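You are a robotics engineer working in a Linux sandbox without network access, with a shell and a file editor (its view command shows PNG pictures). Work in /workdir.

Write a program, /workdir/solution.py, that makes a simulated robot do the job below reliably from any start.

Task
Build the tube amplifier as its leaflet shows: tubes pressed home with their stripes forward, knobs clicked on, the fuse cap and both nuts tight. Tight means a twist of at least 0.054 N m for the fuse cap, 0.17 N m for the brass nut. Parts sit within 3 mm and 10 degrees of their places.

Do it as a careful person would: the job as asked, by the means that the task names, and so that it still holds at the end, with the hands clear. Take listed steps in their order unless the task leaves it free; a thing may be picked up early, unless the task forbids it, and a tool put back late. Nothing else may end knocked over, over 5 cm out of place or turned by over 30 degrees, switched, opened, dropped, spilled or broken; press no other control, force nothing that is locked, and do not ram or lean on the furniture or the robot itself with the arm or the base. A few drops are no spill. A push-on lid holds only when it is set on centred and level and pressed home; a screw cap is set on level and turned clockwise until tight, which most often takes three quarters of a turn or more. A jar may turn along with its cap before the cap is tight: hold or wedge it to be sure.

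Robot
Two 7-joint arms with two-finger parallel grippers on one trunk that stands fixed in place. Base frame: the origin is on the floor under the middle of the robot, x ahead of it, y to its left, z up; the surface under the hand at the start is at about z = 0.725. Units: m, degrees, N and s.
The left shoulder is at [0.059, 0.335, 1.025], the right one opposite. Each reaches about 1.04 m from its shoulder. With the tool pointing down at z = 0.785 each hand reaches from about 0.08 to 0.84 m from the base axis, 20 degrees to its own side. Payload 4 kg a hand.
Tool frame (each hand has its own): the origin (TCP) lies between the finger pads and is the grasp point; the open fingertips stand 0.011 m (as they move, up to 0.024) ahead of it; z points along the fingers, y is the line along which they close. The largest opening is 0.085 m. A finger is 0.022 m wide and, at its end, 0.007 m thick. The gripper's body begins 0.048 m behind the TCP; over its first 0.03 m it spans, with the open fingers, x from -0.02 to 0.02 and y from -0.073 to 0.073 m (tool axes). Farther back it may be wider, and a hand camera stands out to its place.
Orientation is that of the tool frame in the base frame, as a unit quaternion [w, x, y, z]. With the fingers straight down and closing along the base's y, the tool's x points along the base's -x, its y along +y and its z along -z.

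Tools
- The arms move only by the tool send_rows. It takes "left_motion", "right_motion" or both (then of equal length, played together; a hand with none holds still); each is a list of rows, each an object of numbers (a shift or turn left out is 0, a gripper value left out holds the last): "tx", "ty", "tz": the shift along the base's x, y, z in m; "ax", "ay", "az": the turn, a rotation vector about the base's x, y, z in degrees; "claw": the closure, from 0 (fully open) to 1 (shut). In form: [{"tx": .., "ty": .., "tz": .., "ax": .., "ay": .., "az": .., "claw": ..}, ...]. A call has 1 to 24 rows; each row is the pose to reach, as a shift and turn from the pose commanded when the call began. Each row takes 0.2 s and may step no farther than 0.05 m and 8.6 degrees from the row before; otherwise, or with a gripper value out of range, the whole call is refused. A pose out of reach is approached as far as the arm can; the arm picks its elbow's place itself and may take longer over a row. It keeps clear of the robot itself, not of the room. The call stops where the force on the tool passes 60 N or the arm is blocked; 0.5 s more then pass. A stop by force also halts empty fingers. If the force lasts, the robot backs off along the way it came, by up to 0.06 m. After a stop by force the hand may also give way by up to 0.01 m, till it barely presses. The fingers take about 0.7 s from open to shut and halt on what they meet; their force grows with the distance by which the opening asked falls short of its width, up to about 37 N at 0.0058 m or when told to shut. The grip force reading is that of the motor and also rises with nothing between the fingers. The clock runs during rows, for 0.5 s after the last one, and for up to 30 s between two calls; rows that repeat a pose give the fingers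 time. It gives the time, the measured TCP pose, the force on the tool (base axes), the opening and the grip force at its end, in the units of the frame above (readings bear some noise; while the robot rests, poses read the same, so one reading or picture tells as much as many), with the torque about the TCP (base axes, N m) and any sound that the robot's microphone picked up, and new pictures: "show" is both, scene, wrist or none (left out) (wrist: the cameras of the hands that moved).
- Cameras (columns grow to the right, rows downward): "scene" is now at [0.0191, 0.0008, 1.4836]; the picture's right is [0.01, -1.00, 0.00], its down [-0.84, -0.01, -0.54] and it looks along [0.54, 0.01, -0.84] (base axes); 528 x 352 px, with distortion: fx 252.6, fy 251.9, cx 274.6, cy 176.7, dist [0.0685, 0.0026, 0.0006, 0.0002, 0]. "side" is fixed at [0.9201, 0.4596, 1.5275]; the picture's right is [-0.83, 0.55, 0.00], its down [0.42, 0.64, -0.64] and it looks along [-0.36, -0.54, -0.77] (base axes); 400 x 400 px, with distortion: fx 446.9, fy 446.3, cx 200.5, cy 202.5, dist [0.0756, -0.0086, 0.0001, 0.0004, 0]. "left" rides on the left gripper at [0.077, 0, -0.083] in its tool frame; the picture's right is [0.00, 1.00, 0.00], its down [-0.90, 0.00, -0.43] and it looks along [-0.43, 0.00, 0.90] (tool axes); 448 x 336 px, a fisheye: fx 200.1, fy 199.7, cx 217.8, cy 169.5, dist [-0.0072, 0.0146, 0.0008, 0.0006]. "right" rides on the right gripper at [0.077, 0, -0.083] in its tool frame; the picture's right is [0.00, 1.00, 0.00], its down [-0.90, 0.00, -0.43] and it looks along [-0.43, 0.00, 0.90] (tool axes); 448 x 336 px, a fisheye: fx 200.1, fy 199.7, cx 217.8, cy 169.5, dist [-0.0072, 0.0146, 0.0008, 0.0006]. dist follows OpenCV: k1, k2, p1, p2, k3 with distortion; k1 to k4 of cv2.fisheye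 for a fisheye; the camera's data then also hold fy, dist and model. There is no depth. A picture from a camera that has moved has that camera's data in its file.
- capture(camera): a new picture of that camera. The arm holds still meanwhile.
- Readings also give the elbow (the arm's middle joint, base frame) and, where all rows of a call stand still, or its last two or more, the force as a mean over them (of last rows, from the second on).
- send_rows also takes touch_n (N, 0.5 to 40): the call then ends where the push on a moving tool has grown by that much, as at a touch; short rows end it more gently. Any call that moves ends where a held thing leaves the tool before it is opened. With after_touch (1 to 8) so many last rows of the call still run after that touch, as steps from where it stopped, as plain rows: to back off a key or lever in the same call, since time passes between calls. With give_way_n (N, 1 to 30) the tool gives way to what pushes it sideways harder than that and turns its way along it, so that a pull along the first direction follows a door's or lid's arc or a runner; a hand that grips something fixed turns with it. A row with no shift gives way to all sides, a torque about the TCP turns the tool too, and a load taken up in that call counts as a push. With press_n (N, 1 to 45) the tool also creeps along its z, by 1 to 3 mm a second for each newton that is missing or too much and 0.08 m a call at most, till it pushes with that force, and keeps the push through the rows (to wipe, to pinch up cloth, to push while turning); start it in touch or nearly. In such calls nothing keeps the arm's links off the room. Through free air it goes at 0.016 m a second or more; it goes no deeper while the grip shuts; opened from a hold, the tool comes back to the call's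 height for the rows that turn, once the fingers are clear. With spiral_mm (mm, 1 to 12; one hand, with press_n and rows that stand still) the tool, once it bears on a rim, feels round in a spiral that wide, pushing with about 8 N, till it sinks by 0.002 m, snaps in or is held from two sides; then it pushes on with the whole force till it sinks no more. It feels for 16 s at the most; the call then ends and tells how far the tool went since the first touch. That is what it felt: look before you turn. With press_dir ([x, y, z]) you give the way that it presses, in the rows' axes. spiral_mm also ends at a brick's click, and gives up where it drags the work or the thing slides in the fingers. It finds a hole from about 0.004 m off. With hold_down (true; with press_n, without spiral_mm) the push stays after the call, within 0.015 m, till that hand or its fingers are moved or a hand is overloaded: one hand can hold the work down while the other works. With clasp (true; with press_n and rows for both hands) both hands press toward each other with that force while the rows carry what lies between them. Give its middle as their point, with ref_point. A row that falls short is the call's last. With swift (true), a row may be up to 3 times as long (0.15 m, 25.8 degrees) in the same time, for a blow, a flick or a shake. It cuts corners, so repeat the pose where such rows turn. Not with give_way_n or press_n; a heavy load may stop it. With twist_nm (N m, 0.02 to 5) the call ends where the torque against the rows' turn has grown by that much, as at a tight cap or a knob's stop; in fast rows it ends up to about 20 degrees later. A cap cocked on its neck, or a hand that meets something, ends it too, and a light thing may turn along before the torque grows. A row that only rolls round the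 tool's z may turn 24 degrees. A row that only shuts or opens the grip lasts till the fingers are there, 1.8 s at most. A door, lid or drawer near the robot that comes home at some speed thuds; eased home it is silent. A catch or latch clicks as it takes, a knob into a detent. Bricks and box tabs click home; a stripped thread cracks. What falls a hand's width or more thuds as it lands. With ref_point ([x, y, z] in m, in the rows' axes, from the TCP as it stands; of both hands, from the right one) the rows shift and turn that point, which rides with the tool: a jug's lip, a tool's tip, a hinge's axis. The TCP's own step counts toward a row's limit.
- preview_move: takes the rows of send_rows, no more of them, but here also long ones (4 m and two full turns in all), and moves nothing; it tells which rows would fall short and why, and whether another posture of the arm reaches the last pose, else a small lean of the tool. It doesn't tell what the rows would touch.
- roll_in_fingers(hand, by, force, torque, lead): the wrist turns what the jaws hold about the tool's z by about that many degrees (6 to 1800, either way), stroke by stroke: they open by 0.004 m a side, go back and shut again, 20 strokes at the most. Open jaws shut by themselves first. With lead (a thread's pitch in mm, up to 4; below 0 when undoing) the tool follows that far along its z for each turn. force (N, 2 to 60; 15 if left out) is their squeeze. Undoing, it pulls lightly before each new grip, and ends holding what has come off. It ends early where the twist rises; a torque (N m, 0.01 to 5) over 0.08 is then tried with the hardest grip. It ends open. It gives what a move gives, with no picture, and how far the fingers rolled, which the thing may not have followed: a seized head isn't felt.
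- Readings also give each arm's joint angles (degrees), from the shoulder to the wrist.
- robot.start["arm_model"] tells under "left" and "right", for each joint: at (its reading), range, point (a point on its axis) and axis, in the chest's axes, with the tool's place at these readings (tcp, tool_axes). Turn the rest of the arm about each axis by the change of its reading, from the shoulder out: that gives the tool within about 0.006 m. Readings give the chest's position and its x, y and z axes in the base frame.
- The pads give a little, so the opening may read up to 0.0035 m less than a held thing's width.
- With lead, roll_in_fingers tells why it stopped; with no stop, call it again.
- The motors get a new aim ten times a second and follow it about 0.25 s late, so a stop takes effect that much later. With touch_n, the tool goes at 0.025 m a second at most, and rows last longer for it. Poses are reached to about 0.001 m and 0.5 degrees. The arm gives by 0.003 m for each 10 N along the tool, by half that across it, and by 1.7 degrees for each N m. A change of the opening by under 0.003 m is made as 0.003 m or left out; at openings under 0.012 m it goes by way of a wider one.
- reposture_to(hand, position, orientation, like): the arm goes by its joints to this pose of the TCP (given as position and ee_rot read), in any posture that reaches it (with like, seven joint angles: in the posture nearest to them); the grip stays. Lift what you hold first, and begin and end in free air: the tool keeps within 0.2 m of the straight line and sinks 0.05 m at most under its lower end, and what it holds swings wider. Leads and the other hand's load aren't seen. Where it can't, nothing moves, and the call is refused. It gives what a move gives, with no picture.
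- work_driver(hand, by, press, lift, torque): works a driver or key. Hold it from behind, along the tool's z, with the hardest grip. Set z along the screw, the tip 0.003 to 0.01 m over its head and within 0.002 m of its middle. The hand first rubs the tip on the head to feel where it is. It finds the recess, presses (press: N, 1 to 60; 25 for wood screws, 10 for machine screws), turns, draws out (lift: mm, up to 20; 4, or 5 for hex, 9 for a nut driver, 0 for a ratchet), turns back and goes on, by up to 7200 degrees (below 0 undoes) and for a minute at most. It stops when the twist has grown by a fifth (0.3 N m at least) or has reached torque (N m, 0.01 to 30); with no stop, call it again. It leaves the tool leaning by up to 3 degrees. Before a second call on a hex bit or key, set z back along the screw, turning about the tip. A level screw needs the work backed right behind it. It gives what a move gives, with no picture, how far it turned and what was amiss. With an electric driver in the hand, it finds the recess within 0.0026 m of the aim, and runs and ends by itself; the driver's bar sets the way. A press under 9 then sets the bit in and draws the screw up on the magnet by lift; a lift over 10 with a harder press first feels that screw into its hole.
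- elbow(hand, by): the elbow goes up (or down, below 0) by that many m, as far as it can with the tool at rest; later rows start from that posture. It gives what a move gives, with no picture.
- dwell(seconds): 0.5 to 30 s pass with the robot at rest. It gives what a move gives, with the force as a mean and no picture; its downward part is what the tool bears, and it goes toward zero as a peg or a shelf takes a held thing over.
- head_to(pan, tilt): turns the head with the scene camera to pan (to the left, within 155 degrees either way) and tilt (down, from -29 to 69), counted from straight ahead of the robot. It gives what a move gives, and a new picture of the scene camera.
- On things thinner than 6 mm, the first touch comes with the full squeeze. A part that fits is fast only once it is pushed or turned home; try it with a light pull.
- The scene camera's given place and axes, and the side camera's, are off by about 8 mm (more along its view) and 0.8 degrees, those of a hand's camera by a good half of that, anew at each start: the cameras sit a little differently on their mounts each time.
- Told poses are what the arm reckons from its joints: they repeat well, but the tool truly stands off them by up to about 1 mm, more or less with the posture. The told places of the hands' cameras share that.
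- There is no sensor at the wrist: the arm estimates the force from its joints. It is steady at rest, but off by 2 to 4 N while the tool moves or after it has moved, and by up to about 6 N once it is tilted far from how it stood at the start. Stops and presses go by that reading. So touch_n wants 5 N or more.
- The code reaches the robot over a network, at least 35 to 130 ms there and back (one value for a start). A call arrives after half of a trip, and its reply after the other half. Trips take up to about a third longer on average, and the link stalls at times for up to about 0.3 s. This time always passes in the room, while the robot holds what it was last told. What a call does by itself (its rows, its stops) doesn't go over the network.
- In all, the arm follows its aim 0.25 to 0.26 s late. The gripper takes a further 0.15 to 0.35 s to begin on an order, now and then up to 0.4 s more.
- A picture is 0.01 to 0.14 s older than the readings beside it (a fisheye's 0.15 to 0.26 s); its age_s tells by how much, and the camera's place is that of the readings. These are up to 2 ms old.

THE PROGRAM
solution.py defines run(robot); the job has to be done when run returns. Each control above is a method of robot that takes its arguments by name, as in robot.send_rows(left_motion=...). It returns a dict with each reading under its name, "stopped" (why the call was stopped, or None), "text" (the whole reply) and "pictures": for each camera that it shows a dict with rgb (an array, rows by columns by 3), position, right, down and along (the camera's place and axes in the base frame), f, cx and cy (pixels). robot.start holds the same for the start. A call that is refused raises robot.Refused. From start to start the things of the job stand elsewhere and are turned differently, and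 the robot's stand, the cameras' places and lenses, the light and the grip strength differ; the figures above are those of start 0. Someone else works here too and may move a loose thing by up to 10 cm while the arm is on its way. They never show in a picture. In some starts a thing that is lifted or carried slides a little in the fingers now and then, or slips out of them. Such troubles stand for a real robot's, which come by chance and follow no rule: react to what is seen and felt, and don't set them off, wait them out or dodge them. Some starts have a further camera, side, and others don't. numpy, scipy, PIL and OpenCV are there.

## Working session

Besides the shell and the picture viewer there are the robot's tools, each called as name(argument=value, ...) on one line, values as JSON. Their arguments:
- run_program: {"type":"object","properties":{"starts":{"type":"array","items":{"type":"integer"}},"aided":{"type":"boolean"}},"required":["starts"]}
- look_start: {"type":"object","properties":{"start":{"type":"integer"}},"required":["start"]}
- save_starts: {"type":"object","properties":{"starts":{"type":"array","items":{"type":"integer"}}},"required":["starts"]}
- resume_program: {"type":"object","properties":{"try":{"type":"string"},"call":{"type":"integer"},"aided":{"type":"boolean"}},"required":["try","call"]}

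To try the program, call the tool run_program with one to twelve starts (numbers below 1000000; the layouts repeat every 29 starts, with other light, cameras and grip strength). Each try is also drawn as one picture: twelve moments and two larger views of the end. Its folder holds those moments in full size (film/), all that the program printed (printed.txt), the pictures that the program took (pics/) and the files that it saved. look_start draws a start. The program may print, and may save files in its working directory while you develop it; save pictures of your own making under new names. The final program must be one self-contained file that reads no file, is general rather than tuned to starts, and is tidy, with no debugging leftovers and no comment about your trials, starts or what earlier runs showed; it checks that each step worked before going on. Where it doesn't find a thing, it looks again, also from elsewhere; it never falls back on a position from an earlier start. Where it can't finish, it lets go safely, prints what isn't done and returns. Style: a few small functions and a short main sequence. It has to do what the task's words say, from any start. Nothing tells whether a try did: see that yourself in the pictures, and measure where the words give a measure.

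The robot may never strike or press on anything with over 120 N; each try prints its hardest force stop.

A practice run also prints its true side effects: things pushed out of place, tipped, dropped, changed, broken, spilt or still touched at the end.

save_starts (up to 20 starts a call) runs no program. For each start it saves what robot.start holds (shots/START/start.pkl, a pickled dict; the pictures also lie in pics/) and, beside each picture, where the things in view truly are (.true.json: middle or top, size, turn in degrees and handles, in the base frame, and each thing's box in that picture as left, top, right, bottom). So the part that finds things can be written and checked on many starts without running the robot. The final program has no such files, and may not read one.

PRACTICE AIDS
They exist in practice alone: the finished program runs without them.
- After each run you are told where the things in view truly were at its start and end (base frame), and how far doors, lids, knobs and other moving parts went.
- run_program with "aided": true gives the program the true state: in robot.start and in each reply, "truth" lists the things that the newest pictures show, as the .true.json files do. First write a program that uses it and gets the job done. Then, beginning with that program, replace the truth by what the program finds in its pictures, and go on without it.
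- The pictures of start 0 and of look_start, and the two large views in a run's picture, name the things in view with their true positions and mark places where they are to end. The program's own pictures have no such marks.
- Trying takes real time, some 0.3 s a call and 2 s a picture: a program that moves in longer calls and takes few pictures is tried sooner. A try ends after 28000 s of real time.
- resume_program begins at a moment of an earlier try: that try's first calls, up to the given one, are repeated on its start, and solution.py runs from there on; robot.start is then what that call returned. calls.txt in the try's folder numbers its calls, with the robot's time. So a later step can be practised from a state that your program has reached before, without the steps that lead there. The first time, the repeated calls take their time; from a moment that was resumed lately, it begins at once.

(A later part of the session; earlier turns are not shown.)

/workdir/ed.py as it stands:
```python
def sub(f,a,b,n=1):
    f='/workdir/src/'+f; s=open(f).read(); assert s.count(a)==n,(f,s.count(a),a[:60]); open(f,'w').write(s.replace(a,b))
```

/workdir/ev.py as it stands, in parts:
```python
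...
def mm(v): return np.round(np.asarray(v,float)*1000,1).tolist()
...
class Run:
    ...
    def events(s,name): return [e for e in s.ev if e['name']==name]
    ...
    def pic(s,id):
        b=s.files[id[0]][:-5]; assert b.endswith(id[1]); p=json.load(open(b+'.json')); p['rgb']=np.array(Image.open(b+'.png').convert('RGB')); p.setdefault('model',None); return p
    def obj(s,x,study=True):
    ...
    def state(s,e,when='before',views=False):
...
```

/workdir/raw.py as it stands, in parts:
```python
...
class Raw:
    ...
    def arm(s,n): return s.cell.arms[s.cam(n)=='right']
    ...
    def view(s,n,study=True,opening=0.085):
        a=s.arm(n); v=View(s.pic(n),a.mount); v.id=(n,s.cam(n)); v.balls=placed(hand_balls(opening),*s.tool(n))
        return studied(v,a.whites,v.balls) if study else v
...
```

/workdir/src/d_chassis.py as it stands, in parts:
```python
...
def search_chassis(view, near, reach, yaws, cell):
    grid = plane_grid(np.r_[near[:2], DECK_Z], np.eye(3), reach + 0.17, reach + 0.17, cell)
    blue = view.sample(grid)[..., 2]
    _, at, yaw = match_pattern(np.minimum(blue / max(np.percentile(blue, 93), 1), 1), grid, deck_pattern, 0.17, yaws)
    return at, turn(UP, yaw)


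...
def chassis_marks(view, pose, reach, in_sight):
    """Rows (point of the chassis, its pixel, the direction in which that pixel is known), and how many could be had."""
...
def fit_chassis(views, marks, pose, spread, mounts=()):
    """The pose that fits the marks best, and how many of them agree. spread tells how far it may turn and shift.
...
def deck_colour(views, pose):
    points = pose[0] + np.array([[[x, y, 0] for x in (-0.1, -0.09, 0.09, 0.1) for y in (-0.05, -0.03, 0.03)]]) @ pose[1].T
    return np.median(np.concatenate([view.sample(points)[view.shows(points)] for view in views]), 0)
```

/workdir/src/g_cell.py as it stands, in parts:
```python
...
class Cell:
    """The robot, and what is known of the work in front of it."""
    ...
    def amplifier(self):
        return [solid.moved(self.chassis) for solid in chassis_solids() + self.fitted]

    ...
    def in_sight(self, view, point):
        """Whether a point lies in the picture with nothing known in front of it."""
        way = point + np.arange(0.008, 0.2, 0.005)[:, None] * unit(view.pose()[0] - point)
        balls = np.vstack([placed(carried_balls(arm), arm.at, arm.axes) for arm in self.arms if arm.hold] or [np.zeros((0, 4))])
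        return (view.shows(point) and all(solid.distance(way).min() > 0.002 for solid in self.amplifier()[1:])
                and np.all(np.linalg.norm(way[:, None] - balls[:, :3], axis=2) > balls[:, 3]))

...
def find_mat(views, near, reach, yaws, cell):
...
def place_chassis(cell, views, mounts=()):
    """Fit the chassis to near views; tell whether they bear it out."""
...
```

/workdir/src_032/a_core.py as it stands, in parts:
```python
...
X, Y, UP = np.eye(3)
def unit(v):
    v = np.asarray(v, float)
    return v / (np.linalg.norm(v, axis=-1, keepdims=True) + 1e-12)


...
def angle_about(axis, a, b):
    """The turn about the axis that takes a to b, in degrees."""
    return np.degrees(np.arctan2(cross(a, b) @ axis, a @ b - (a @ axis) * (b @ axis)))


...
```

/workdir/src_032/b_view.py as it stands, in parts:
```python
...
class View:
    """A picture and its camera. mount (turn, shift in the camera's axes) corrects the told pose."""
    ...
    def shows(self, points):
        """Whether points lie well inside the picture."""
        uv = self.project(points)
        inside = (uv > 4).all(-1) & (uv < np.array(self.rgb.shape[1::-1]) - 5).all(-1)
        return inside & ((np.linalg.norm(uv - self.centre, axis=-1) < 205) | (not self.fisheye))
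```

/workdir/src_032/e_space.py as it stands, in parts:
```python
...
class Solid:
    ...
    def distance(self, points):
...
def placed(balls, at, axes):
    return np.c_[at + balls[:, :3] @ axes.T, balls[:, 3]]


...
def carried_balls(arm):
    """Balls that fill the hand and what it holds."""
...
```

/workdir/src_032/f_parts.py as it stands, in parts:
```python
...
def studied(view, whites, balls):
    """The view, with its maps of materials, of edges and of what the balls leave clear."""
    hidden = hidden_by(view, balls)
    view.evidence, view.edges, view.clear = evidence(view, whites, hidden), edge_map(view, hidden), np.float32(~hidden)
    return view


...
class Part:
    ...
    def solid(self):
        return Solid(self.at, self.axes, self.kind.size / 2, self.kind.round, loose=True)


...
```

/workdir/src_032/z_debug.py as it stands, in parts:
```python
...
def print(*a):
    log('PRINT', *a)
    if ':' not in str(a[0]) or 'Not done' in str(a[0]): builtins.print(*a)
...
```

```bash
cd /workdir && sed -n 120,132p src/g_cell.py; sed -n 225,275p src/g_cell.py; grep -n "def find_chassis_again" -A22 src/*.py; cat ev.py raw.py; cat t64.py; cat t63.py; cat t62.py
```

```text
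def view_chassis(cell, arms):
    """Views of the chassis from several sides."""
    views = []
    for arm in arms:
        for turned, slant, aside in ((-115, 28, 0.04), (-60, 12, -0.05), (180, 22, 0), (60, 12, 0.05), (115, 28, -0.04)):
            azimuth = outward(arm, cell.chassis[0]) + turned * arm.side
            if go_look(arm, cell.chassis[0] + aside * heading(azimuth + 90), 0.21, azimuth=azimuth, slant=slant):
                views.append((arm.capture(), arm, placed(hand_balls(arm.opening), arm.at, arm.axes)))
    return views


            azimuth = outward(arm, target) + turned * arm.side + wander * cell.random.uniform(-90, 90)
            views += [picture(arm)] if go_look(arm, target, 0.26, azimuth=azimuth, slant=15) else []
    return views


def stored_parts(cell):
    """The parts for which the mat has a rest, as if they stood there."""
    parts = [Part(kind, np.array([x, y, 0.7386 + kind.height / 2]), np.eye(3))
             for kind, x in ((SMALL_TUBE, 0.02), (LARGE_TUBE, 0.105)) for y in (0.18, 0.243)]
    parts += [Part(FUSE, FUSE_STAND.at + UP * 0.01, np.eye(3), 0.8), Part(PLATE, np.array([0.095, 0, 0.7495]), turn(UP, 90), 0.8)]
    return [part.moved(cell.mat) for part in parts]


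def note_parts(cell, views):
    cell.parts = [part if part.merit else settle(part.kind, part.at[None], part.axes[None], best_views(views, part.at, 4, []), cell.floors())
                  for part in stored_parts(cell)]
    spot_parts(cell, views, [COVER, SMALL_TUBE, LARGE_TUBE, NUT, KNOB, CAP, SPACER], cell.mat[0], (0.33, 0.45), 7)


def take_stock(cell, views):
    """Find the mat exactly by its edges and its rack, then the leaflet, the bare table and the parts."""
    views = views + survey(cell)
    cell.mat = find_mat(views, cell.mat[0], 0.035, angle_about(UP, X, cell.mat[1][:, 0]) + np.arange(-3, 3.1, 0.5), 0.0015)
    guess = RACK.moved(cell.mat)
    rack = polish(Part(TUBE_RACK, guess.at, guess.axes), best_views(views, guess.at, 4, []), np.array([0.004, 0.004, 0]))
    cell.mat = cell.mat[0] + rack.at - guess.at, cell.mat[1]
    cell.leaflet = find_leaflet(views, cell.mat)
    grid = plane_grid(cell.mat[0] + [-0.25, 0, TABLE_Z], np.eye(3), 0.08, 0.28, 0.02)
    cell.table = grid, ndimage.minimum_filter(mosaic(views, grid, 'floor'), 3)
    note_parts(cell, views)


def alike(cell, kind):
    """The kinds still to be fitted that could be taken for this one."""
    group = next((group for group in ((KNOB, CAP), TUBES) if kind in group), [kind])
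    return [other for other in group if other is kind or cell.wanted(other)]


def refit(cell, guess, views):
    """The part that near views show best at the place of a guess."""
    if guess.kind is FUSE and apart(guess.at, FUSE_STAND.moved(cell.mat).at) < 0.008:
        at = evolve(scorer(STAND, views, cell.ground(), 1.2), guess.at[None], np.eye(3)[None], 0.003, 0, 7, 1)[0][0]
        return Part(FUSE, at, np.eye(3), rated(FUSE_END, at, np.eye(3), views).merit)
    sign = guess.kind.signs[0][2] * (guess.kind in TUBES)
    near = guess.at + guess.axes[:, 2] * sign / 1000
    part = max((fit_part(kind, views, near, 0.012, cell.floors(), sign, guess) for kind in alike(cell, guess.kind)), key=lambda p: p.merit)
    if part.kind is COVER:
        ways = [Part(COVER, part.at, part.axes @ turn(X, angle), part.merit) for angle in (0, 90, 180, 270)]
        part = max(ways, key=lambda way: mouth_shows(way, views) + 0.3 * 0.85 ** cell.troubles * (way.tilt < 45))
    if part.kind in (KNOB, CAP) and top_shows(part.upturned(), views) > top_shows(part, views):
        part = part.upturned()
src/j_build.py:17:def find_chassis_again(arm):
src/j_build.py-18-    cell, before = arm.cell, arm.cell.chassis
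src/j_build.py-19-    overview(cell)
src/j_build.py-20-    if not place_chassis(cell, [view for view, _, _ in view_chassis(cell, [arm])]):
src/j_build.py-21-        cell.chassis = before
src/j_build.py-22-        raise Trouble('the chassis was not found again')
src/j_build.py-23-
src/j_build.py-24-
src/j_build.py-25-def hover(arm, seat):
src/j_build.py-26-    """Bring the part to just over its seat, checking that the chassis is still where it was."""
src/j_build.py-27-    cell = arm.cell
src/j_build.py-28-    for found_anew in (False, True):
src/j_build.py-29-        _, spin = seat_plan(arm, arm.hold, seat)
src/j_build.py-30-        if spin is None:
src/j_build.py-31-            raise Trouble(f'the {seat.name} cannot be brought over its place')
src/j_build.py-32-        at, axes = arm.hold.tool_for(seat.part(spin).moved(cell.chassis))
src/j_build.py-33-        travel(arm, at + UP * (seat.drop + 0.015), axes)
src/j_build.py-34-        if track_chassis(cell, arm.capture()) or found_anew:
src/j_build.py-35-            break
src/j_build.py-36-        find_chassis_again(arm.other)
src/j_build.py-37-    at, axes = arm.hold.tool_for(seat.part(spin).moved(cell.chassis))
src/j_build.py-38-    arm.line(at + cell.chassis[1][:, 2] * (seat.drop + 0.006), axes, step=0.005)
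src/j_build.py-39-
import os; os.environ['OMP_NUM_THREADS']='1'
exec(open('/workdir/dev.py').read())
import json,time
from PIL import Image
cv2.setNumThreads(1)
KINDS={k.name:k for k in (COVER,FUSE,CAP,SMALL_TUBE,LARGE_TUBE,SPACER,PLATE,NUT,KNOB)}
NAMES={'cover':'transformer cover','nut':'brass nut','knob':'amplifier knob'}
def mm(v): return np.round(np.asarray(v,float)*1000,1).tolist()
class Stub:
    Refused=Exception
class Run:
    def __init__(s,d,start=None):
        s.dir=d if start is None else '/workdir/runs/%03d_start%d'%(d,start); s.ev=[]; s.name=s.dir.split('/')[-1]
        with open(s.dir+'/events.pkl','rb') as f:
            try:
                while 1: s.ev.append(pickle.load(f))
            except (EOFError,pickle.UnpicklingError): pass
        s.start=s.ev[0]['start']; s.truths={e['n']:e['truth'] for e in s.ev if e['name']=='truth'}; s.cell=None
        s.files=dict(zip([int(l.split()[0]) for l in open(s.dir+'/calls.txt') if l.split()[-1] in('capture','head_to')],sorted(glob.glob(s.dir+'/pics/*.json'),key=lambda f:int(f.split('/')[-1].split('_')[0]))[len(glob.glob(s.dir+'/pics/000*.json')):]))
    def W(s,cam,w):
        if np.ndim(w)==2 or cam=='scene': return w if np.ndim(w)==2 else [w,w]
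        if not hasattr(s,'ws'):
            e=s.events('spot_parts')[0]; n=s.events('calibrate')[-1]['n']; V=[v for v in s.obj(e['args'][1],False) if v.id[0]<=n]; S=e['before']
            s.ws={k:find_whites([v for v in V if v.id[1]==k],S['chassis'],S['mat']) for k in ('left','right')}
        return s.ws[cam]
    def events(s,name): return [e for e in s.ev if e['name']==name]
    def at(s,name,n): return min(s.events(name),key=lambda e:abs(e['n']-n))
    def pic(s,id):
        b=s.files[id[0]][:-5]; assert b.endswith(id[1]); p=json.load(open(b+'.json')); p['rgb']=np.array(Image.open(b+'.png').convert('RGB')); p.setdefault('model',None); return p
    def obj(s,x,study=True):
        if isinstance(x,tuple) and x and isinstance(x[0],str):
            if x[0]=='Hold': return Hold(KINDS[x[1]],*x[2:])
            if x[0]=='Part': return Part(KINDS[x[1]],*x[2:])
            if x[0]=='Kind': return KINDS[x[1]]
            if x[0]=='Seat': return next(q for q in SEATS if q.name==x[1])
            if x[0]=='Arm': return s.cell.arms[x[1]=='right']
            if x[0]=='Cell': return s.cell
            if x[0]=='View':
                v=View(s.pic(x[1]),x[4]); v.id=x[1]; v.told_at,v.told_axes=x[2],x[3]; v.white,v.balls=x[5],x[6]
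                if study and x[5] is not None:
                    w=View(s.pic(x[1]),x[4]); studied(w,s.W(x[1][1],x[5]),x[6]); v.evidence,v.edges,v.clear=w.evidence,w.edges,w.clear
                return v
        if isinstance(x,list): return [s.obj(e,study) for e in x]
        if isinstance(x,dict): return {k:s.obj(v,study) for k,v in x.items()}
        return x
    def state(s,e,when='before',views=False):
        r=Stub(); r.start=s.start; S=e[when]; c=s.cell=Cell(r,SEATS); c.reply=S['reply']
        c.mat,c.chassis,c.parts,c.seats,c.failed_grips=(s.obj(S[k]) for k in('mat','chassis','parts','seats','failed_grips'))
        c.failed_grips=[g if len(g)==2 else (g,np.eye(3)) for g in c.failed_grips]
        c.fitted=[x for q in SEATS if q not in c.seats for x in q.solids()]
        for a,d in zip(c.arms,S['arms']): a.aim,a.hold,a.mount,a.whites=tuple(d['aim']),s.obj(d['hold']),d['mount'],d['white']
        if c.mat:
            g=plane_grid(c.mat[0]+[-0.25,0,TABLE_Z],np.eye(3),0.08,0.28,0.02); c.table=S.get('table') or (g,np.ones(g.shape[:2]))
        c.leaflet=S.get("leaflet") or c.mat
        c.strayed={KINDS[k] for k in S.get('strayed',())}
        if views: c.views=s.obj(s.events('spot_parts')[0]['args'][1])
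        return c
    def truth(s,n): return s.truths[max(k for k in s.truths if k<=n)]
    def true_of(s,p,n):
        c=[t for t in s.truth(n) if t['name']==NAMES.get(p.kind.name,p.kind.name)]
        return min(c,key=lambda t:np.linalg.norm(t['centre']-p.at)) if c else None
def crop(view,parts,point=None,half=40,scale=4,cols=((0,255,0),(255,0,255),(0,255,255)),raw=False):
    point=parts[0].at if point is None else point
    c=np.round(view.project(np.asarray(point,float))).astype(int); im=np.pad(view.rgb,((400,400),(400,400),(0,0))); c=np.clip(c,-300,700)
    im=im[c[1]-half+400:c[1]+half+400,c[0]-half+400:c[0]+half+400]
    im=np.ascontiguousarray(np.clip(cv2.resize(im,None,fx=scale,fy=scale,interpolation=cv2.INTER_CUBIC),0,255).astype(np.uint8))
    for p,col in zip([] if raw else parts,cols*5):
        L=p.kind.lines; eye=(view.pose()[0]-p.at)@p.axes*1000
        a,b=(((eye-L[:,:3])*n).sum(1)>0 for n in(L[:,6:9],L[:,9:12])); ok=(a!=b)|(a&(L[:,12]>0))
        for u in (view.project(p.at+L[ok,:3].astype(float)/1000@p.axes.T)-c+half+0.5)*scale-0.5: cv2.circle(im,(int(u[0]*8),int(u[1]*8)),8,col,-1,cv2.LINE_AA,3)
    return im
from ev import *
class Raw:
    """a final-build try: pictures only"""
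    def __init__(s,run,start):
        s.dir='/workdir/runs/%03d_start%d'%(run,start)
        fs=sorted(glob.glob(s.dir+'/pics/*.json'),key=lambda f:int(f.split('/')[-1].split('_')[0]))
        s.files={int(f.split('/')[-1].split('_')[0]):f for f in fs if not f.split('/')[-1].startswith('000')}
        s.time={int(l.split()[0]):float(l.split()[1]) for l in open(s.dir+'/calls.txt')}
        r=Stub(); r.start=pickle.load(open('/workdir/shots/0/start.pkl','rb')); s.cell=Cell(r,SEATS)
    def cam(s,n): return s.files[n].split('_')[-1][:-5]
    def pic(s,n):
        b=s.files[n][:-5]; p=json.load(open(b+'.json')); p['rgb']=np.array(Image.open(b+'.png').convert('RGB')); p.setdefault('model',None); return p
    def arm(s,n): return s.cell.arms[s.cam(n)=='right']
    def tool(s,n):
        p=s.pic(n); z0=unit(p['along']); y=unit(p['right']); R=frame(z0,cross(y,z0))@turn(Y,25.5); return np.array(p['position'])-R@CAMERA_AT,R
    def view(s,n,study=True,opening=0.085):
        a=s.arm(n); v=View(s.pic(n),a.mount); v.id=(n,s.cam(n)); v.balls=placed(hand_balls(opening),*s.tool(n))
        return studied(v,a.whites,v.balls) if study else v
    def calibrate(s):
        c=s.cell; ns=list(s.files); view=View(s.pic(ns[0]),np.zeros(6)); middle=np.array([0.58,0,0])
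        c.chassis=search_chassis(view,middle,0.24,range(0,360,4),0.004); studied(view,[deck_colour([view],c.chassis)]*2,np.zeros((0,4))); c.mat=find_mat([view],middle,0.22,range(-20,21,2),0.005)
        V=[s.view(n,False) for n in ns[1:11]]; mounts=[a.mount for a in c.arms]; ok=place_chassis(c,V,mounts)
        for a in c.arms: a.whites=find_whites([v for v in V if v.id[1]==a.name],c.chassis,c.mat)
        V=[s.view(n) for n in ns[1:21]]; s.views=V
        c.mat=find_mat(V,c.mat[0],0.035,angle_about(UP,X,c.mat[1][:,0])+np.arange(-3,3.1,0.5),0.0015)
        grid=plane_grid(c.mat[0]+[-0.25,0,TABLE_Z],np.eye(3),0.08,0.28,0.02); c.table=grid,ndimage.minimum_filter(mosaic(V,grid,'floor'),3)
        c.leaflet=find_leaflet(V,c.mat); return c
    def listing(s,a,b):
        for n in s.files:
            if a<=n<=b:
                p=s.pic(n); o,d=np.array(p['position']),np.array(p['along']); t=(0.738-o[2])/d[2]; print(n,s.cam(n)[0],mm(o+t*d)[:2],round(t,2),end=' | ')
        print()
from raw import *
import re
# how far the rough finds were from the fine ones
A=[];M=[]
for d in sorted(glob.glob('runs/031_start*')+glob.glob('runs/02[678]_start*')):
    r=Run('/workdir/'+d); o=r.events('overview')[0]['after']; t=r.events('take_stock')[-1]['after']
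    A.append(np.r_[o['chassis'][0][:2]-t['chassis'][0][:2],t['chassis'][0][:2]]); M.append(np.r_[o['mat'][0][:2]-t['mat'][0][:2],t['mat'][0][:2]])
for Z in (np.array(A),np.array(M)): print(len(Z),'rough error max',mm(np.abs(Z[:,:2]).max(0)),'range',Z[:,2:].min(0),Z[:,2:].max(0))
for run,st in ((32,304),(32,302),(30,203)):
    r=Raw(run,st); c=r.calibrate(); print(st,mm(c.chassis[0]),round(angle_about(UP,X,c.chassis[1][:,0])))
    for n in [n for n in r.files if r.cam(n)=='scene']:
        ch=search_chassis(View(r.pic(n),np.zeros(6)),np.array([0.58,0,0]),0.24,range(0,360,4),0.004); print('   overview',n,mm(ch[0]-c.chassis[0]),round(angle_about(UP,X,ch[1][:,0])))
from raw import *
r=Raw(32,304); c=r.calibrate(); good=c.chassis
c.fitted=[x for q in SEATS[:9] for x in q.solids()]
r.listing(700,745)
for n in r.files:
    if 700<n<800 and r.cam(n)!='scene':
        v=r.view(n,False); out=[]
        for pose in (good,):
            for reach in (0.005,0.0025):
                marks,count=chassis_marks(v,pose,reach,c.in_sight)
                pose,ag=fit_chassis([v],[marks],pose,[0.001,0.001,0.015,0.002,0.002,0.0002]); out.append((count,len(marks),int(ag)))
        s=search_chassis(v,good[0]+[-0.018,0,0],0.035,4+np.arange(-8,9,2),0.002)
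        print(n,r.cam(n),out,mm(pose[0]-good[0]),'search',mm(s[0]-good[0]),round(angle_about(UP,X,s[1][:,0])))
from raw import *
r=Raw(32,304); c=r.calibrate(); print(mm(c.chassis[0]),angle_about(UP,X,c.chassis[1][:,0]))
hs=[n for n in r.files if r.cam(n)=='scene']; print(hs); n=hs[-1]
r.listing(n-25,n+60)
c.fitted=[x for q in SEATS[:9] for x in q.solids()]
view=View(r.pic(n),np.zeros(6)); ch=search_chassis(view,np.array([0.58,0,0]),0.24,range(0,360,4),0.004); print('overview',mm(ch[0]),angle_about(UP,X,ch[1][:,0]))
ns=[k for k in r.files if n-15<k<n+45]
ims=[cv2.resize(r.pic(k)['rgb'],(448,336)) for k in ns][:9]
ims+= [ims[0]*0]*(-len(ims)%3)
Image.fromarray(np.vstack([np.hstack(ims[i:i+3]) for i in range(0,len(ims),3)])).save('v304.png'); print(ns)
```

```bash
cd /workdir && grep -n "track_chassis\|in_sight\|find_chassis_again\|search_chassis\|find_mat" src/*.py; cat src/z_debug.py | head -120; nproc
```

```text
src/d_chassis.py:51:def search_chassis(view, near, reach, yaws, cell):
src/d_chassis.py:86:def chassis_marks(view, pose, reach, in_sight):
src/d_chassis.py:89:    spots, edges = ([mark for mark in marks if in_sight(view, at + axes @ mark[0])] for marks in (SPOTS, EDGES))
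src/g_cell.py:52:    def in_sight(self, view, point):
src/g_cell.py:92:def find_mat(views, near, reach, yaws, cell):
src/g_cell.py:117:    chassis = search_chassis(view, middle, 0.24, range(0, 360, 4), 0.004)
src/g_cell.py:119:    cell.chassis, cell.mat = chassis, cell.mat or find_mat([view], middle, 0.22, range(-20, 21, 2), 0.005)
src/g_cell.py:136:    poses = [search_chassis(view, cell.chassis[0], 0.035, yaw + np.arange(-8, 9, 2), 0.002) for view in views]
src/g_cell.py:138:        marks, counts = zip(*[chassis_marks(view, pose, reach, cell.in_sight) for view, pose in zip(views, poses)])
src/g_cell.py:168:    marks = [chassis_marks(view, cell.chassis, 0.0025, cell.in_sight)[0] for view in views]
src/g_cell.py:176:def track_chassis(cell, view):
src/g_cell.py:180:        marks, count = chassis_marks(view, pose, reach, cell.in_sight)
src/g_cell.py:247:    cell.mat = find_mat(views, cell.mat[0], 0.035, angle_about(UP, X, cell.mat[1][:, 0]) + np.arange(-3, 3.1, 0.5), 0.0015)
src/j_build.py:17:def find_chassis_again(arm):
src/j_build.py:34:        if track_chassis(cell, arm.capture()) or found_anew:
src/j_build.py:36:        find_chassis_again(arm.other)
src/j_build.py:200:        find_chassis_again(min(cell.arms, key=lambda arm: bool(arm.hold)))
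src/x_mech.py:39:            sg.append((v,chassis_marks(v,search_chassis(v,C,0.03,np.arange(y-4,y+5,2),0.002),0.005)))
src/y_helpers.py:39:            sg.append((v,chassis_marks(v,search_chassis(v,C,0.03,np.arange(y-4,y+5,2),0.002),0.005)))
src/z_debug.py:84:             track_chassis=lambda r, c, v: (chassis_error(), [held(a) for a in c.arms if a.hold]), refit=lambda r, *a: versus(r),
src/z_debug.py:104: find_chassis_again hover track_chassis check_hold lower find_keyway press_home press_on_top feel_top insert screw tighten recover fit survey'''.split():


import time, pickle, traceback, builtins
np.set_printoptions(precision=4, suppress=True, linewidth=220)
NAMES = {'cover': 'transformer cover', 'nut': 'brass nut', 'knob': 'amplifier knob'}
CAP_T = 4300
import resource
class G: cell = None; depth = 0; log = None; ev = None; n = 0; t = 0; truth = []; T0 = time.time(); known = {}
def log(*a):
    if G.log: builtins.print('[%d %.0fs]' % (G.n, G.t) + ' ' * G.depth, *a, file=G.log, flush=True)
def print(*a):
    log('PRINT', *a)
    if ':' not in str(a[0]) or 'Not done' in str(a[0]): builtins.print(*a)
def mm(v): return np.round(np.asarray(v) * 1000, 1).tolist()
def plain(x):
    if isinstance(x, Hold): return ('Hold', x.kind.name, x.at.copy(), x.axes.copy(), x.width, x.style)
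    if isinstance(x, Part): return ('Part', x.kind.name, x.at.copy(), x.axes.copy(), x.merit)
    if isinstance(x, Kind): return ('Kind', x.name)
    if isinstance(x, Seat): return ('Seat', x.name)
    if isinstance(x, Arm): return ('Arm', x.name)
    if isinstance(x, Cell): return ('Cell',)
    if isinstance(x, View): return ('View', x.id, x.told_at, x.told_axes, x.mount.copy(), getattr(x, 'white', None), getattr(x, 'balls', None))
    if isinstance(x, (list, tuple)): return [plain(e) for e in x]
    if isinstance(x, dict): return {k: plain(v) for k, v in x.items()}
    if isinstance(x, np.ndarray): return x.copy()
    return x if isinstance(x, (int, float, str, bool, type(None), np.generic)) else repr(x)
def snapshot():
    c = G.cell
    return plain(dict(leaflet=c.leaflet, mat=c.mat, chassis=c.chassis, parts=c.parts, seats=c.seats, failed_grips=c.failed_grips, table=c.table, strayed=[k.name for k in c.strayed],
                      arms=[dict(aim=a.aim, hold=a.hold, mount=a.mount, white=a.whites) for a in c.arms],
                      reply={k: v for k, v in c.reply.items() if k not in ('pictures', 'text', 'truth', 'arm_model')}))
def event(name, **kw):
    if G.ev: pickle.dump(dict(name=name, n=G.n, t=G.t, **kw), G.ev); G.ev.flush()
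class Spy:
    def __init__(s, r): s.r = r; s.start = r.start; s.Refused = r.Refused
    def __getattr__(s, k):
        def f(**kw):
            if G.t > CAP_T: raise SystemError('time cap')
            out = getattr(s.r, k)(**kw); G.n += 1; G.t = out.get('t', G.t)
            for cam, p in (out.get('pictures') or {}).items(): p['id'] = (G.n, cam)
            if out.get('truth') and out.get('pictures'):
                G.truth = [t for t in out['truth'] if 'centre' in t]; event('truth', truth=G.truth)
                for t in G.truth:
                    if t['name'] in ('amplifier chassis', 'green work mat'): G.known[t['name']] = t
            if k != 'capture': event('call', kind=k, kw=kw, out={a: b for a, b in out.items() if a not in ('pictures', 'truth')})
            opts = {a: b for a, b in kw.items() if not a.endswith('motion') and a != 'press_dir'}
            if k == 'send_rows' and (opts or out['stopped'] or out.get('heard')):
                h = 'left' if 'left_motion' in kw else 'right'; c = G.cell; a = c.arms[h == 'right']; c.reply = out
                where = mm(a.at)
                if a.hold and c.chassis:
                    p = a.hold.moved((a.at, a.axes)).moved(inverse(*c.chassis)); where = ('foot', mm(p.at - p.axes[:, 2] * p.kind.height / 2))
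                log('   .', h[0], opts, where, 'F', out[h + '_contact_force'], 'T', out[h + '_torque'], 'w', out[h + '_width'], (out['stopped'] or '').replace('stopped in ', '')[:90], out.get('heard') or '')
            return out
        return f
_init = View.__init__
def _view_init(s, picture, mount): _init(s, picture, mount); s.id = picture.get('id')
View.__init__ = _view_init
_studied = studied
def studied(view, white, balls): view.white, view.balls = white, balls; return _studied(view, white, balls)
_cell_init = Cell.__init__
def _ci(s, robot, seats): G.cell = s; _cell_init(s, robot, seats)
Cell.__init__ = _ci
def versus(p, truth=None):
    c = [t for t in truth or G.truth if t['name'] == NAMES.get(p.kind.name, p.kind.name)]
    if not c: return 'truth -'
    t = min(c, key=lambda t: np.linalg.norm(t['centre'] - p.at))
    return 'err %s tilt %.0f/%s yaw %.0f/%s' % (mm(p.at - t['centre']), p.tilt, t['tilt'], angle_about(UP, X, p.axes[:, 0]), t['yaw'])
def show(x):
    if isinstance(x, Hold): return '<hold %s %s lean %.0f at %s>' % (x.kind.name, x.style, x.lean, mm(x.at))
    if isinstance(x, Part): return '<%s %s tilt %.0f m %.2f>' % (x.kind.name, mm(x.at), x.tilt, x.merit)
    if isinstance(x, (Kind, Seat, Arm)): return x.name
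    if isinstance(x, Cell): return ''
    if isinstance(x, View): return 'v%s' % (x.id and x.id[0])
    if isinstance(x, np.ndarray): return str(x.round(3).tolist()) if x.ndim == 1 else 'z%s' % x[:, 2].round(2).tolist()
    if isinstance(x, (list, tuple)): return '(' + ' '.join(show(e) for e in x[:8]) + ')'
    return '%.3f' % x if isinstance(x, float) else str(x)[:20]
def held(a): return a.hold and show(a.hold) + ' ' + versus(a.hold.moved((a.at, a.axes)))
def chassis_error():
    c, t = G.cell.chassis, G.known.get('amplifier chassis')
    return t and 'chassis err %s yaw %.1f/%s tilt %.1f/%s' % (mm(c[0] + c[1] @ [0, 0.005, 0.0073] - t['centre']), angle_about(UP, X, c[1][:, 0]), t['yaw'], angle_between(c[1][:, 2], UP), t['tilt'])
def seat_error(seat):
    p = seat.part().moved(G.cell.chassis); return versus(p)
AFTER = dict(overview=lambda r, *a: chassis_error(), calibrate=lambda r, *a: (chassis_error(), [a.mount for a in G.cell.arms], [a.whites.round().tolist() for a in G.cell.arms]),
             track_chassis=lambda r, c, v: (chassis_error(), [held(a) for a in c.arms if a.hold]), refit=lambda r, *a: versus(r),
             take_stock=lambda r, *a: (mm(G.cell.mat[0]), angle_about(UP, X, G.cell.mat[1][:, 0]), G.known.get('green work mat'), [show(p) for p in G.cell.parts]),
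             check_hold=lambda r, a, *b: held(a), read_stripe=lambda r, a: held(a), refit_hold=lambda r, a, *b: versus(r.moved((a.at, a.axes))),
             feel_top=lambda r, a, seat: ('%.1f mm' % (r * 1000), seat_error(seat)), insert=lambda r, a, seat: seat_error(seat))
def traced(name, keep):
    f = globals()[name]
    def g(*a, **kw):
        before = snapshot() if keep else None; args = plain(a) if keep else None; n0 = G.n; t0 = time.process_time(); mark = len(G.log.buffer_marks) if 0 else 0
        log('>', name, ' '.join(show(x) for x in a)); G.depth += 1
        try: r = f(*a, **kw)
        except BaseException as e:
            G.depth -= 1; log('!', name, repr(e))
            if keep: event(name, n0=n0, args=args, kw=plain(kw), before=before, error=repr(e))
            raise
        G.depth -= 1
        log('<', name, '' if r is None else show(r), 'cpu %.1f' % (time.process_time() - t0), AFTER[name](r, *a) if name in AFTER else '')
        if keep: event(name, n0=n0, args=args, kw=plain(kw), before=before, after=snapshot(), result=plain(r))
        return r
    globals()[name] = g
for _n in '''overview calibrate place_chassis touch_deck take_stock spot_parts examine refit pick_plan grasp put_down refit_hold meeting_plan hand_over read_stripe
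 find_chassis_again hover track_chassis check_hold lower find_keyway press_home press_on_top feel_top insert screw tighten recover fit survey'''.split():
    if _n in globals(): traced(_n, True)
_run = run
def run(robot):
    G.log, G.ev = open('log.txt', 'w'), open('events.pkl', 'wb')
    event('start', start={k: v for k, v in robot.start.items() if k != 'pictures'})
    try:
        _run(Spy(robot))
    except Exception:
        log(traceback.format_exc()); builtins.print(traceback.format_exc()[-300:])
    builtins.print('t %.0f calls %d real %.0f cpu %.0f rss %d' % (G.t, G.n, time.time() - G.T0, time.process_time(), resource.getrusage(resource.RUSAGE_SELF).ru_maxrss // 1024))
2
```

```bash
cd /workdir && python - <<'E'
from ed import sub
sub('g_cell.py',"search_chassis(view, cell.chassis[0], 0.035, yaw","search_chassis(view, cell.chassis[0], 0.055, yaw")
sub('g_cell.py',"find_mat(views, cell.mat[0], 0.035,","find_mat(views, cell.mat[0], 0.055,")
E
cat dev.py; sed -i 's/c.mat\[0\],0.035/c.mat[0],0.055/' raw.py; cat > t65.py <<'E'
from ev import *
import sys
# track_chassis events: new in_sight against old
new=Cell.in_sight
def old(self, view, point):
    way = point + np.arange(0.008, 0.11, 0.005)[:, None] * unit(view.pose()[0] - point)
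    balls = np.vstack([placed(carried_balls(arm), arm.at, arm.axes) for arm in self.arms if arm.hold] or [np.zeros((0, 4))])
    return (view.shows(point) and all(solid.distance(way).min() > 0.002 for solid in self.amplifier()[1:])
            and np.all(np.linalg.norm(way[:, None] - balls[:, :3], axis=2) > balls[:, 3]))
for d in sorted(glob.glob('runs/031_start*')):
    r=Run('/workdir/'+d)
    for e in r.events('track_chassis'):
        out=[]
        for f in (old,new):
            Cell.in_sight=f; c=r.state(e); v=r.obj(e['args'][1],False); pose=c.chassis
            for reach in (0.005,0.0025):
                marks,count=chassis_marks(v,pose,reach,c.in_sight)
                pose,ag=fit_chassis([v],[marks],pose,[0.001,0.001,0.015,0.002,0.002,0.0002])
            out.append((int(ag),count,bool(ag>=max(.45*count,8)),bool(ag>=.3*count or count<12),pose))
        if out[0][:2]!=out[1][:2] or not out[1][2]:
            print(r.name,e['n'],[a.hold.kind.name for a in c.arms if a.hold],out[0][:4],out[1][:4],'shift %.2f'%(1000*np.linalg.norm(out[0][4][0]-out[1][4][0])))
E
(time python t65.py) > t65.log 2>&1 &
time python t64.py; wait; cat t65.log
```

```text
import glob,pickle,sys
for f in sorted(glob.glob('/workdir/src/[a-w]_*.py')): exec(compile(open(f).read(),f,'exec'))
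from mont import mont
np.set_printoptions(precision=4,suppress=True,linewidth=170)
42 rough error max [36.1, 23.7] range [ 0.4485 -0.148 ] [0.6223 0.0523]
42 rough error max [33.1, 28.2] range [ 0.6039 -0.1477] [0.674  0.0536]
304 [510.5, 21.5, 767.7] 2
   overview 8 [-2.5, 6.5, 3.1] 4
   overview 717 [-18.5, 2.5, 3.1] 4
   overview 773 [-18.5, 2.5, 3.1] 4
302 [529.6, -13.1, 768.2] 35
   overview 8 [2.4, 9.1, 2.6] 36
   overview 819 [-1.6, 5.1, 2.6] 36
203 [607.8, -0.9, 771.7] -90
   overview 9 [28.2, -3.1, -0.9] -88
   overview 781 [24.2, 0.9, -0.9] -92
031_start203 117 ['cover'] (30, 41, True, True) (16, 21, True, True) shift 0.37
031_start203 151 ['fuse'] (25, 47, True, True) (13, 26, True, True) shift 0.08
031_start203 185 ['fuse cap'] (23, 23, True, True) (10, 10, True, True) shift 0.24
031_start203 339 ['small tube'] (45, 46, True, True) (29, 29, True, True) shift 0.16
031_start203 407 ['small tube'] (41, 43, True, True) (28, 28, True, True) shift 0.12
031_start203 462 ['large tube'] (24, 27, True, True) (24, 24, True, True) shift 0.02
031_start203 530 ['large tube'] (26, 29, True, True) (25, 25, True, True) shift 0.00
031_start203 584 ['large tube'] (25, 32, True, True) (22, 26, True, True) shift 0.17
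031_start203 614 ['spacer'] (14, 14, True, True) (10, 10, True, True) shift 0.20
031_start203 648 ['spacer'] (21, 21, True, True) (15, 15, True, True) shift 0.20
031_start203 683 ['guard plate'] (3, 20, False, False) (0, 0, False, True) shift 2.43
031_start203 708 ['guard plate'] (5, 15, False, True) (0, 0, False, True) shift 2.85
031_start203 739 ['nut'] (18, 30, True, True) (10, 18, True, True) shift 0.42
031_start203 940 ['nut'] (14, 14, True, True) (7, 7, False, True) shift 0.25
031_start203 1116 ['knob'] (14, 14, True, True) (2, 2, False, True) shift 0.90
031_start203 1148 ['knob'] (19, 19, True, True) (3, 3, False, True) shift 0.27
031_start203 1177 ['knob'] (18, 18, True, True) (1, 1, False, True) shift 0.11
031_start211 113 ['cover'] (30, 33, True, True) (16, 16, True, True) shift 0.16
031_start211 145 ['fuse'] (43, 44, True, True) (22, 23, True, True) shift 0.34
031_start211 224 ['fuse cap'] (30, 48, True, True) (13, 22, True, True) shift 0.07
031_start211 355 ['small tube'] (45, 47, True, True) (33, 34, True, True) shift 0.04
031_start211 420 ['small tube'] (30, 39, True, True) (14, 14, True, True) shift 0.37
031_start211 451 ['small tube'] (29, 37, True, True) (12, 13, True, True) shift 0.35
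031_start211 578 ['large tube'] (25, 28, True, True) (9, 9, True, True) shift 0.13
031_start211 644 ['large tube'] (24, 30, True, True) (14, 17, True, True) shift 0.19
031_start211 674 ['spacer'] (22, 26, True, True) (17, 19, True, True) shift 0.11
031_start211 737 ['guard plate'] (14, 25, True, True) (14, 15, True, True) shift 0.00
031_start211 769 ['nut'] (14, 14, True, True) (7, 7, False, True) shift 0.13
031_start211 915 ['nut'] (21, 25, True, True) (15, 18, True, True) shift 0.05
031_start211 1056 ['knob'] (18, 18, True, True) (3, 3, False, True) shift 0.20
031_start211 1143 ['knob'] (21, 22, True, True) (7, 7, False, True) shift 0.29
031_start211 1174 ['knob'] (18, 18, True, True) (2, 2, False, True) shift 0.19
031_start213 107 ['cover'] (29, 31, True, True) (18, 18, True, True) shift 0.49
031_start213 138 ['fuse'] (40, 45, True, True) (26, 27, True, True) shift 0.33
031_start213 293 ['fuse cap'] (27, 42, True, True) (12, 19, True, True) shift 0.60
031_start213 416 ['small tube'] (30, 36, True, True) (16, 16, True, True) shift 0.19
031_start213 485 ['small tube'] (35, 40, True, True) (19, 20, True, True) shift 0.01
031_start213 539 ['large tube'] (20, 21, True, True) (15, 15, True, True) shift 0.57
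031_start213 608 ['large tube'] (23, 32, True, True) (11, 15, True, True) shift 0.21
031_start213 636 ['spacer'] (16, 16, True, True) (9, 9, True, True) shift 0.12
031_start213 671 ['spacer'] (22, 22, True, True) (16, 16, True, True) shift 0.31
031_start213 702 ['guard plate'] (16, 25, True, True) (16, 17, True, True) shift 0.05
031_start213 747 ['nut'] (14, 14, True, True) (6, 6, False, True) shift 0.17
031_start213 922 ['nut'] (18, 26, True, True) (11, 16, True, True) shift 0.12
031_start213 1092 ['knob'] (14, 16, True, True) (2, 2, False, True) shift 0.67
031_start213 1122 ['knob'] (17, 17, True, True) (1, 1, False, True) shift 1.84
031_start213 1151 ['knob'] (16, 17, True, True) (2, 2, False, True) shift 0.36
031_start227 117 ['cover'] (36, 45, True, True) (18, 21, True, True) shift 0.24
031_start227 150 ['fuse'] (24, 46, True, True) (15, 21, True, True) shift 0.15
031_start227 191 ['fuse cap'] (25, 42, True, True) (12, 22, True, True) shift 0.14
031_start227 395 ['small tube'] (33, 41, True, True) (27, 29, True, True) shift 0.25
031_start227 463 ['small tube'] (42, 43, True, True) (28, 28, True, True) shift 0.08
031_start227 494 ['small tube'] (41, 43, True, True) (30, 30, True, True) shift 0.13
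031_start227 561 ['large tube'] (28, 30, True, True) (26, 26, True, True) shift 0.02
031_start227 617 ['large tube'] (25, 35, True, True) (22, 28, True, True) shift 0.09
031_start227 650 ['large tube'] (26, 33, True, True) (25, 31, True, True) shift 0.00
031_start227 684 ['spacer'] (22, 32, True, True) (20, 24, True, True) shift 0.02
031_start227 717 ['spacer'] (22, 22, True, True) (17, 17, True, True) shift 0.11
031_start227 748 ['guard plate'] (17, 26, True, True) (15, 15, True, True) shift 0.34
031_start227 780 ['nut'] (14, 14, True, True) (13, 13, True, True) shift 0.01
031_start227 926 ['nut'] (20, 29, True, True) (12, 18, True, True) shift 0.60
031_start227 1094 ['knob'] (13, 14, True, True) (2, 2, False, True) shift 0.40
031_start227 1123 ['knob'] (15, 15, True, True) (2, 2, False, True) shift 0.47
031_start227 1152 ['knob'] (14, 16, True, True) (0, 0, False, True) shift 0.45
031_start241 226 ['cover'] (33, 45, True, True) (18, 21, True, True) shift 0.14
031_start241 260 ['fuse'] (24, 25, True, True) (13, 14, True, True) shift 0.22
031_start241 290 ['fuse cap'] (22, 23, True, True) (11, 12, True, True) shift 0.27
031_start241 434 ['small tube'] (36, 42, True, True) (22, 22, True, True) shift 0.15
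031_start241 503 ['small tube'] (39, 43, True, True) (30, 30, True, True) shift 0.15
031_start241 537 ['small tube'] (38, 43, True, True) (23, 24, True, True) shift 0.08
031_start241 595 ['large tube'] (23, 35, True, True) (16, 18, True, True) shift 0.06
031_start241 627 ['large tube'] (27, 36, True, True) (17, 20, True, True) shift 0.22
031_start241 682 ['large tube'] (25, 33, True, True) (18, 21, True, True) shift 0.22
031_start241 714 ['large tube'] (36, 41, True, True) (20, 24, True, True) shift 0.38
031_start241 744 ['spacer'] (21, 30, True, True) (18, 24, True, True) shift 0.06
031_start241 807 ['guard plate'] (13, 24, True, True) (10, 10, True, True) shift 0.02
031_start241 839 ['nut'] (18, 26, True, True) (12, 14, True, True) shift 0.19
031_start241 990 ['nut'] (27, 28, True, True) (20, 20, True, True) shift 0.17
031_start252 114 ['cover'] (30, 33, True, True) (20, 21, True, True) shift 0.38
031_start252 148 ['fuse'] (31, 33, True, True) (18, 18, True, True) shift 0.15
031_start252 312 ['fuse cap'] (27, 42, True, True) (13, 22, True, True) shift 0.15
031_start252 460 ['small tube'] (38, 39, True, True) (30, 30, True, True) shift 0.13
031_start252 532 ['small tube'] (27, 34, True, True) (13, 14, True, True) shift 0.25
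031_start252 600 ['large tube'] (25, 27, True, True) (21, 21, True, True) shift 0.16
031_start252 724 ['large tube'] (21, 36, True, True) (20, 27, True, True) shift 0.03
031_start252 754 ['spacer'] (16, 16, True, True) (9, 9, True, True) shift 0.29
031_start252 789 ['spacer'] (22, 22, True, True) (19, 19, True, True) shift 0.03
031_start252 827 ['guard plate'] (5, 21, False, False) (0, 0, False, True) shift 3.49
031_start252 848 ['guard plate'] (9, 20, True, True) (0, 0, False, True) shift 4.98
031_start252 882 ['nut'] (4, 15, False, False) (3, 10, False, True) shift 0.00
031_start252 904 ['nut'] (15, 15, True, True) (11, 11, True, True) shift 0.03
031_start252 1050 ['nut'] (20, 29, True, True) (12, 17, True, True) shift 0.46
031_start252 1196 ['knob'] (15, 15, True, True) (2, 2, False, True) shift 0.44
031_start252 1230 ['knob'] (17, 17, True, True) (1, 1, False, True) shift 0.23
031_start252 1313 ['knob'] (14, 15, True, True) (1, 1, False, True) shift 0.93

real	0m42.711s
user	0m41.925s
sys	0m0.249s
real	0m51.207s
user	1m31.040s
sys	0m1.873s
```

```bash
cd /workdir && python - <<'E'
from ed import sub
sub('g_cell.py',"np.arange(0.008, 0.2, 0.005)","np.arange(0.008, 0.11, 0.005)")
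E
diff -r src src_032
cat > t66.py <<'E'
from ev import *
import sys
ds=sorted(glob.glob('runs/031_start*')+glob.glob('runs/02[678]_start*'))[int(sys.argv[1])::2]
for d in ds:
    r=Run('/workdir/'+d); out=[r.name]
    try:
        e=r.events('overview')[0]; n=e['n']; view=View(r.pic((n,'scene')),np.zeros(6)); mid=np.array([0.58,0,0])
        ch=search_chassis(view,mid,0.24,range(0,360,4),0.004); studied(view,[deck_colour([view],ch)]*2,np.zeros((0,4))); mat=find_mat([view],mid,0.22,range(-20,21,2),0.005)
        out+=['ov',mm(ch[0]-e['after']['chassis'][0])[:2],mm(mat[0]-e['after']['mat'][0])[:2]]
        for e in r.events('place_chassis'):
            c=r.state(e); V=r.obj(e['args'][1],False); first=len(e['args'])>2
            if first:
                for v in V: v.mount=c.arms[v.id[1]=='right'].mount
            ok=place_chassis(c,V,[a.mount for a in c.arms] if first else ())
            out+=['pl',bool(ok),bool(e['result']),mm(c.chassis[0]-e['after']['chassis'][0])]
        e=r.events('take_stock')[-1]; c=r.state(e); V=r.obj(r.events('spot_parts')[0]['args'][1])
        m=find_mat(V,c.mat[0],0.055,angle_about(UP,X,c.mat[1][:,0])+np.arange(-3,3.1,0.5),0.0015)
        out+=['mat',mm(m[0]-e['after']['mat'][0])[:2]]
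    except Exception as x: out+=[repr(x)]
    print(*out,flush=True)
E
(timeout 500 python t66.py 0 > t66a.log 2>&1 &) ; timeout 500 python t66.py 1 > t66b.log 2>&1; sleep 5; cat t66a.log t66b.log
```

```text
diff -r src/d_chassis.py src_032/d_chassis.py
30c30
<     """The best score, place and yaw of pattern(x, y) wholly within a picture of a level grid."""
---
>     """The best place and yaw of pattern(x, y) in a picture of a level grid, and its score."""
32c32
<     best, inner = (-np.inf,), (slice(round(half / cell), -round(half / cell)),) * 2
---
>     best = (-np.inf,)
36c36
<         score = cv2.filter2D(image, -1, template / np.abs(template).sum())[inner]
---
>         score = cv2.filter2D(image, -1, template / np.abs(template).sum(), borderType=cv2.BORDER_CONSTANT)
38c38
<             best = (score.max(), grid[inner][np.unravel_index(score.argmax(), score.shape)], yaw)
---
>             best = (score.max(), grid[np.unravel_index(score.argmax(), score.shape)], yaw)
54c54
<     _, at, yaw = match_pattern(np.minimum(blue / max(np.percentile(blue, 93), 1), 1), grid, deck_pattern, 0.17, yaws)
---
>     _, at, yaw = match_pattern(np.minimum(blue / np.percentile(blue, 93), 1), grid, deck_pattern, 0.17, yaws)
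diff -r src/g_cell.py src_032/g_cell.py
136c136
<     poses = [search_chassis(view, cell.chassis[0], 0.055, yaw + np.arange(-8, 9, 2), 0.002) for view in views]
---
>     poses = [search_chassis(view, cell.chassis[0], 0.035, yaw + np.arange(-8, 9, 2), 0.002) for view in views]
247c247
<     cell.mat = find_mat(views, cell.mat[0], 0.055, angle_about(UP, X, cell.mat[1][:, 0]) + np.arange(-3, 3.1, 0.5), 0.0015)
---
>     cell.mat = find_mat(views, cell.mat[0], 0.035, angle_about(UP, X, cell.mat[1][:, 0]) + np.arange(-3, 3.1, 0.5), 0.0015)
026_start30 ov [0.0, 0.0] [0.0, 0.0] pl True True [0.0, 0.0, 0.0] mat [2.1, 3.5]
026_start39 ov [0.0, 0.0] [0.0, 0.0] pl True True [0.0, 0.0, 0.0] mat [2.2, 2.8]
026_start46 ov [0.0, 0.0] [0.0, 0.0] pl True True [0.0, 0.0, 0.0] mat [2.9, 3.6]
026_start51 ov [0.0, 0.0] [0.0, 0.0] pl True True [0.0, 0.0, 0.0] pl True True [-0.0, 0.0, -0.0] mat [4.7, 2.3]
026_start54 ov [0.0, 0.0] [0.0, 0.0] pl True True [0.0, 0.0, 0.0] mat [2.8, 3.1]
026_start57 ov [0.0, 0.0] [0.0, 0.0] pl True True [0.0, 0.0, 0.0] mat [2.9, 2.9]
027_start101 ov [0.0, 0.0] [0.0, 0.0] pl True True [0.0, 0.0, 0.0] pl True True [0.0, -0.0, -0.0] mat [2.9, 5.8]
027_start104 ov [0.0, 0.0] [0.0, 0.0] pl True True [0.0, 0.0, 0.0] mat [2.3, 2.6]
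027_start110 ov [0.0, 0.0] [0.0, 0.0] pl True True [0.0, 0.0, 0.0] mat [1.5, 4.1]
027_start116 ov [0.0, 0.0] [0.0, 0.0] pl True True [0.0, 0.0, 0.0] pl True True [0.0, 0.0, 0.0] mat [0.0, 5.0]
027_start33 ov [0.0, 0.0] [0.0, 0.0] pl True True [-0.0, 0.0, 0.0] mat [-0.7, 2.0]
027_start56 ov [0.0, 0.0] [0.0, 0.0] pl True True [0.0, 0.0, 0.0] mat [2.9, 1.4]
028_start120 ov [0.0, 0.0] [0.0, 0.0] pl True True [0.0, 0.0, 0.0] mat [0.5, 3.3]
028_start122 ov [0.0, 0.0] [0.0, 0.0] pl True True [0.0, 0.0, 0.0] mat [0.4, 2.7]
028_start124 ov [0.0, 0.0] [0.0, 0.0] pl True True [0.0, 0.0, 0.0] mat [-0.3, 2.6]
028_start127 ov [0.0, 0.0] [0.0, 0.0] pl True True [0.0, -0.0, -0.0] mat [2.1, 2.2]
028_start129 ov [0.0, 0.0] [0.0, 0.0] pl True True [0.0, 0.0, 0.0] mat [2.7, 2.2]
028_start135 ov [0.0, 0.0] [0.0, 0.0] pl True True [0.0, 0.0, 0.0] mat [4.6, 1.8]
031_start203 ov [0.0, 0.0] [0.0, 0.0] pl True True [0.0, 0.0, 0.0] pl True True [0.0, -0.0, 0.0] mat [-1.2, 5.4]
031_start213 ov [0.0, 0.0] [0.0, 0.0] pl True True [0.0, 0.0, 0.0] mat [1.4, 1.4]
026_start33 ov [0.0, 0.0] [0.0, 0.0] pl True True [0.0, 0.0, 0.0] mat [-0.5, 2.0]
026_start44 ov [0.0, 0.0] [0.0, 0.0] pl True True [0.0, 0.0, 0.0] mat [3.1, 4.2]
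026_start50 ov [0.0, 0.0] [0.0, 0.0] pl True True [0.0, 0.0, 0.0] mat [2.1, 3.9]
026_start53 ov [0.0, 0.0] [0.0, 0.0] pl True True [0.0, 0.0, 0.0] mat [3.9, 3.0]
026_start56 ov [0.0, 0.0] [0.0, 0.0] pl True True [0.0, 0.0, 0.0] mat [3.1, 1.6]
026_start70 ov [0.0, 0.0] [0.0, 0.0] pl True True [0.0, 0.0, 0.0] mat [3.4, 2.8]
027_start102 ov [0.0, 0.0] [0.0, 0.0] pl True True [0.0, 0.0, 0.0] mat [3.7, 3.7]
027_start107 ov [0.0, 0.0] [0.0, 0.0] pl True True [0.0, -0.0, 0.0] mat [0.3, 3.5]
027_start112 ov [0.0, 0.0] [0.0, 0.0] pl True True [0.0, 0.0, 0.0] mat [0.9, 2.7]
027_start119 ov [0.0, 0.0] [0.0, 0.0] pl True True [-0.0, 0.0, 0.0] mat [4.2, 2.8]
027_start47 ov [0.0, 0.0] [0.0, 0.0] pl True True [0.0, 0.0, 0.0] mat [3.5, 1.7]
027_start57 ov [0.0, 0.0] [0.0, 0.0] pl True True [0.0, 0.0, 0.0] mat [2.9, 2.7]
028_start121 ov [0.0, 0.0] [0.0, 0.0] pl True True [0.0, 0.0, -0.0] mat [2.4, 2.0]
028_start123 ov [0.0, 0.0] [0.0, 0.0] pl True True [0.0, 0.0, 0.0] mat [1.5, 2.6]
028_start125 ov [0.0, 0.0] [0.0, 0.0] pl True True [-0.0, 0.0, -0.1] mat [1.3, 4.0]
028_start128 ov [0.0, 0.0] [0.0, 0.0] pl True True [0.0, 0.0, 0.0] mat [2.8, 4.0]
028_start132 ov [0.0, 0.0] [0.0, 0.0] pl True True [-0.0, -0.0, 0.0] mat [1.2, 3.2]
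028_start137 ov [0.0, 0.0] [0.0, 0.0] pl True True [0.0, 0.0, 0.0] mat [2.7, 2.6]
031_start211 ov [0.0, 0.0] [0.0, 0.0] pl True True [0.0, 0.0, 0.0] mat [-0.2, 3.7]
031_start227 ov [0.0, 0.0] [0.0, 0.0] pl True True [0.0, 0.0, 0.0] mat [3.1, 4.6]
031_start252 ov [0.0, 0.0] [0.0, 0.0] pl True True [0.0, 0.0, -0.0] pl True True [0.0, -0.0, 0.0] pl True True [-0.0, 0.0, -0.0] mat [-0.4, 2.0]
```

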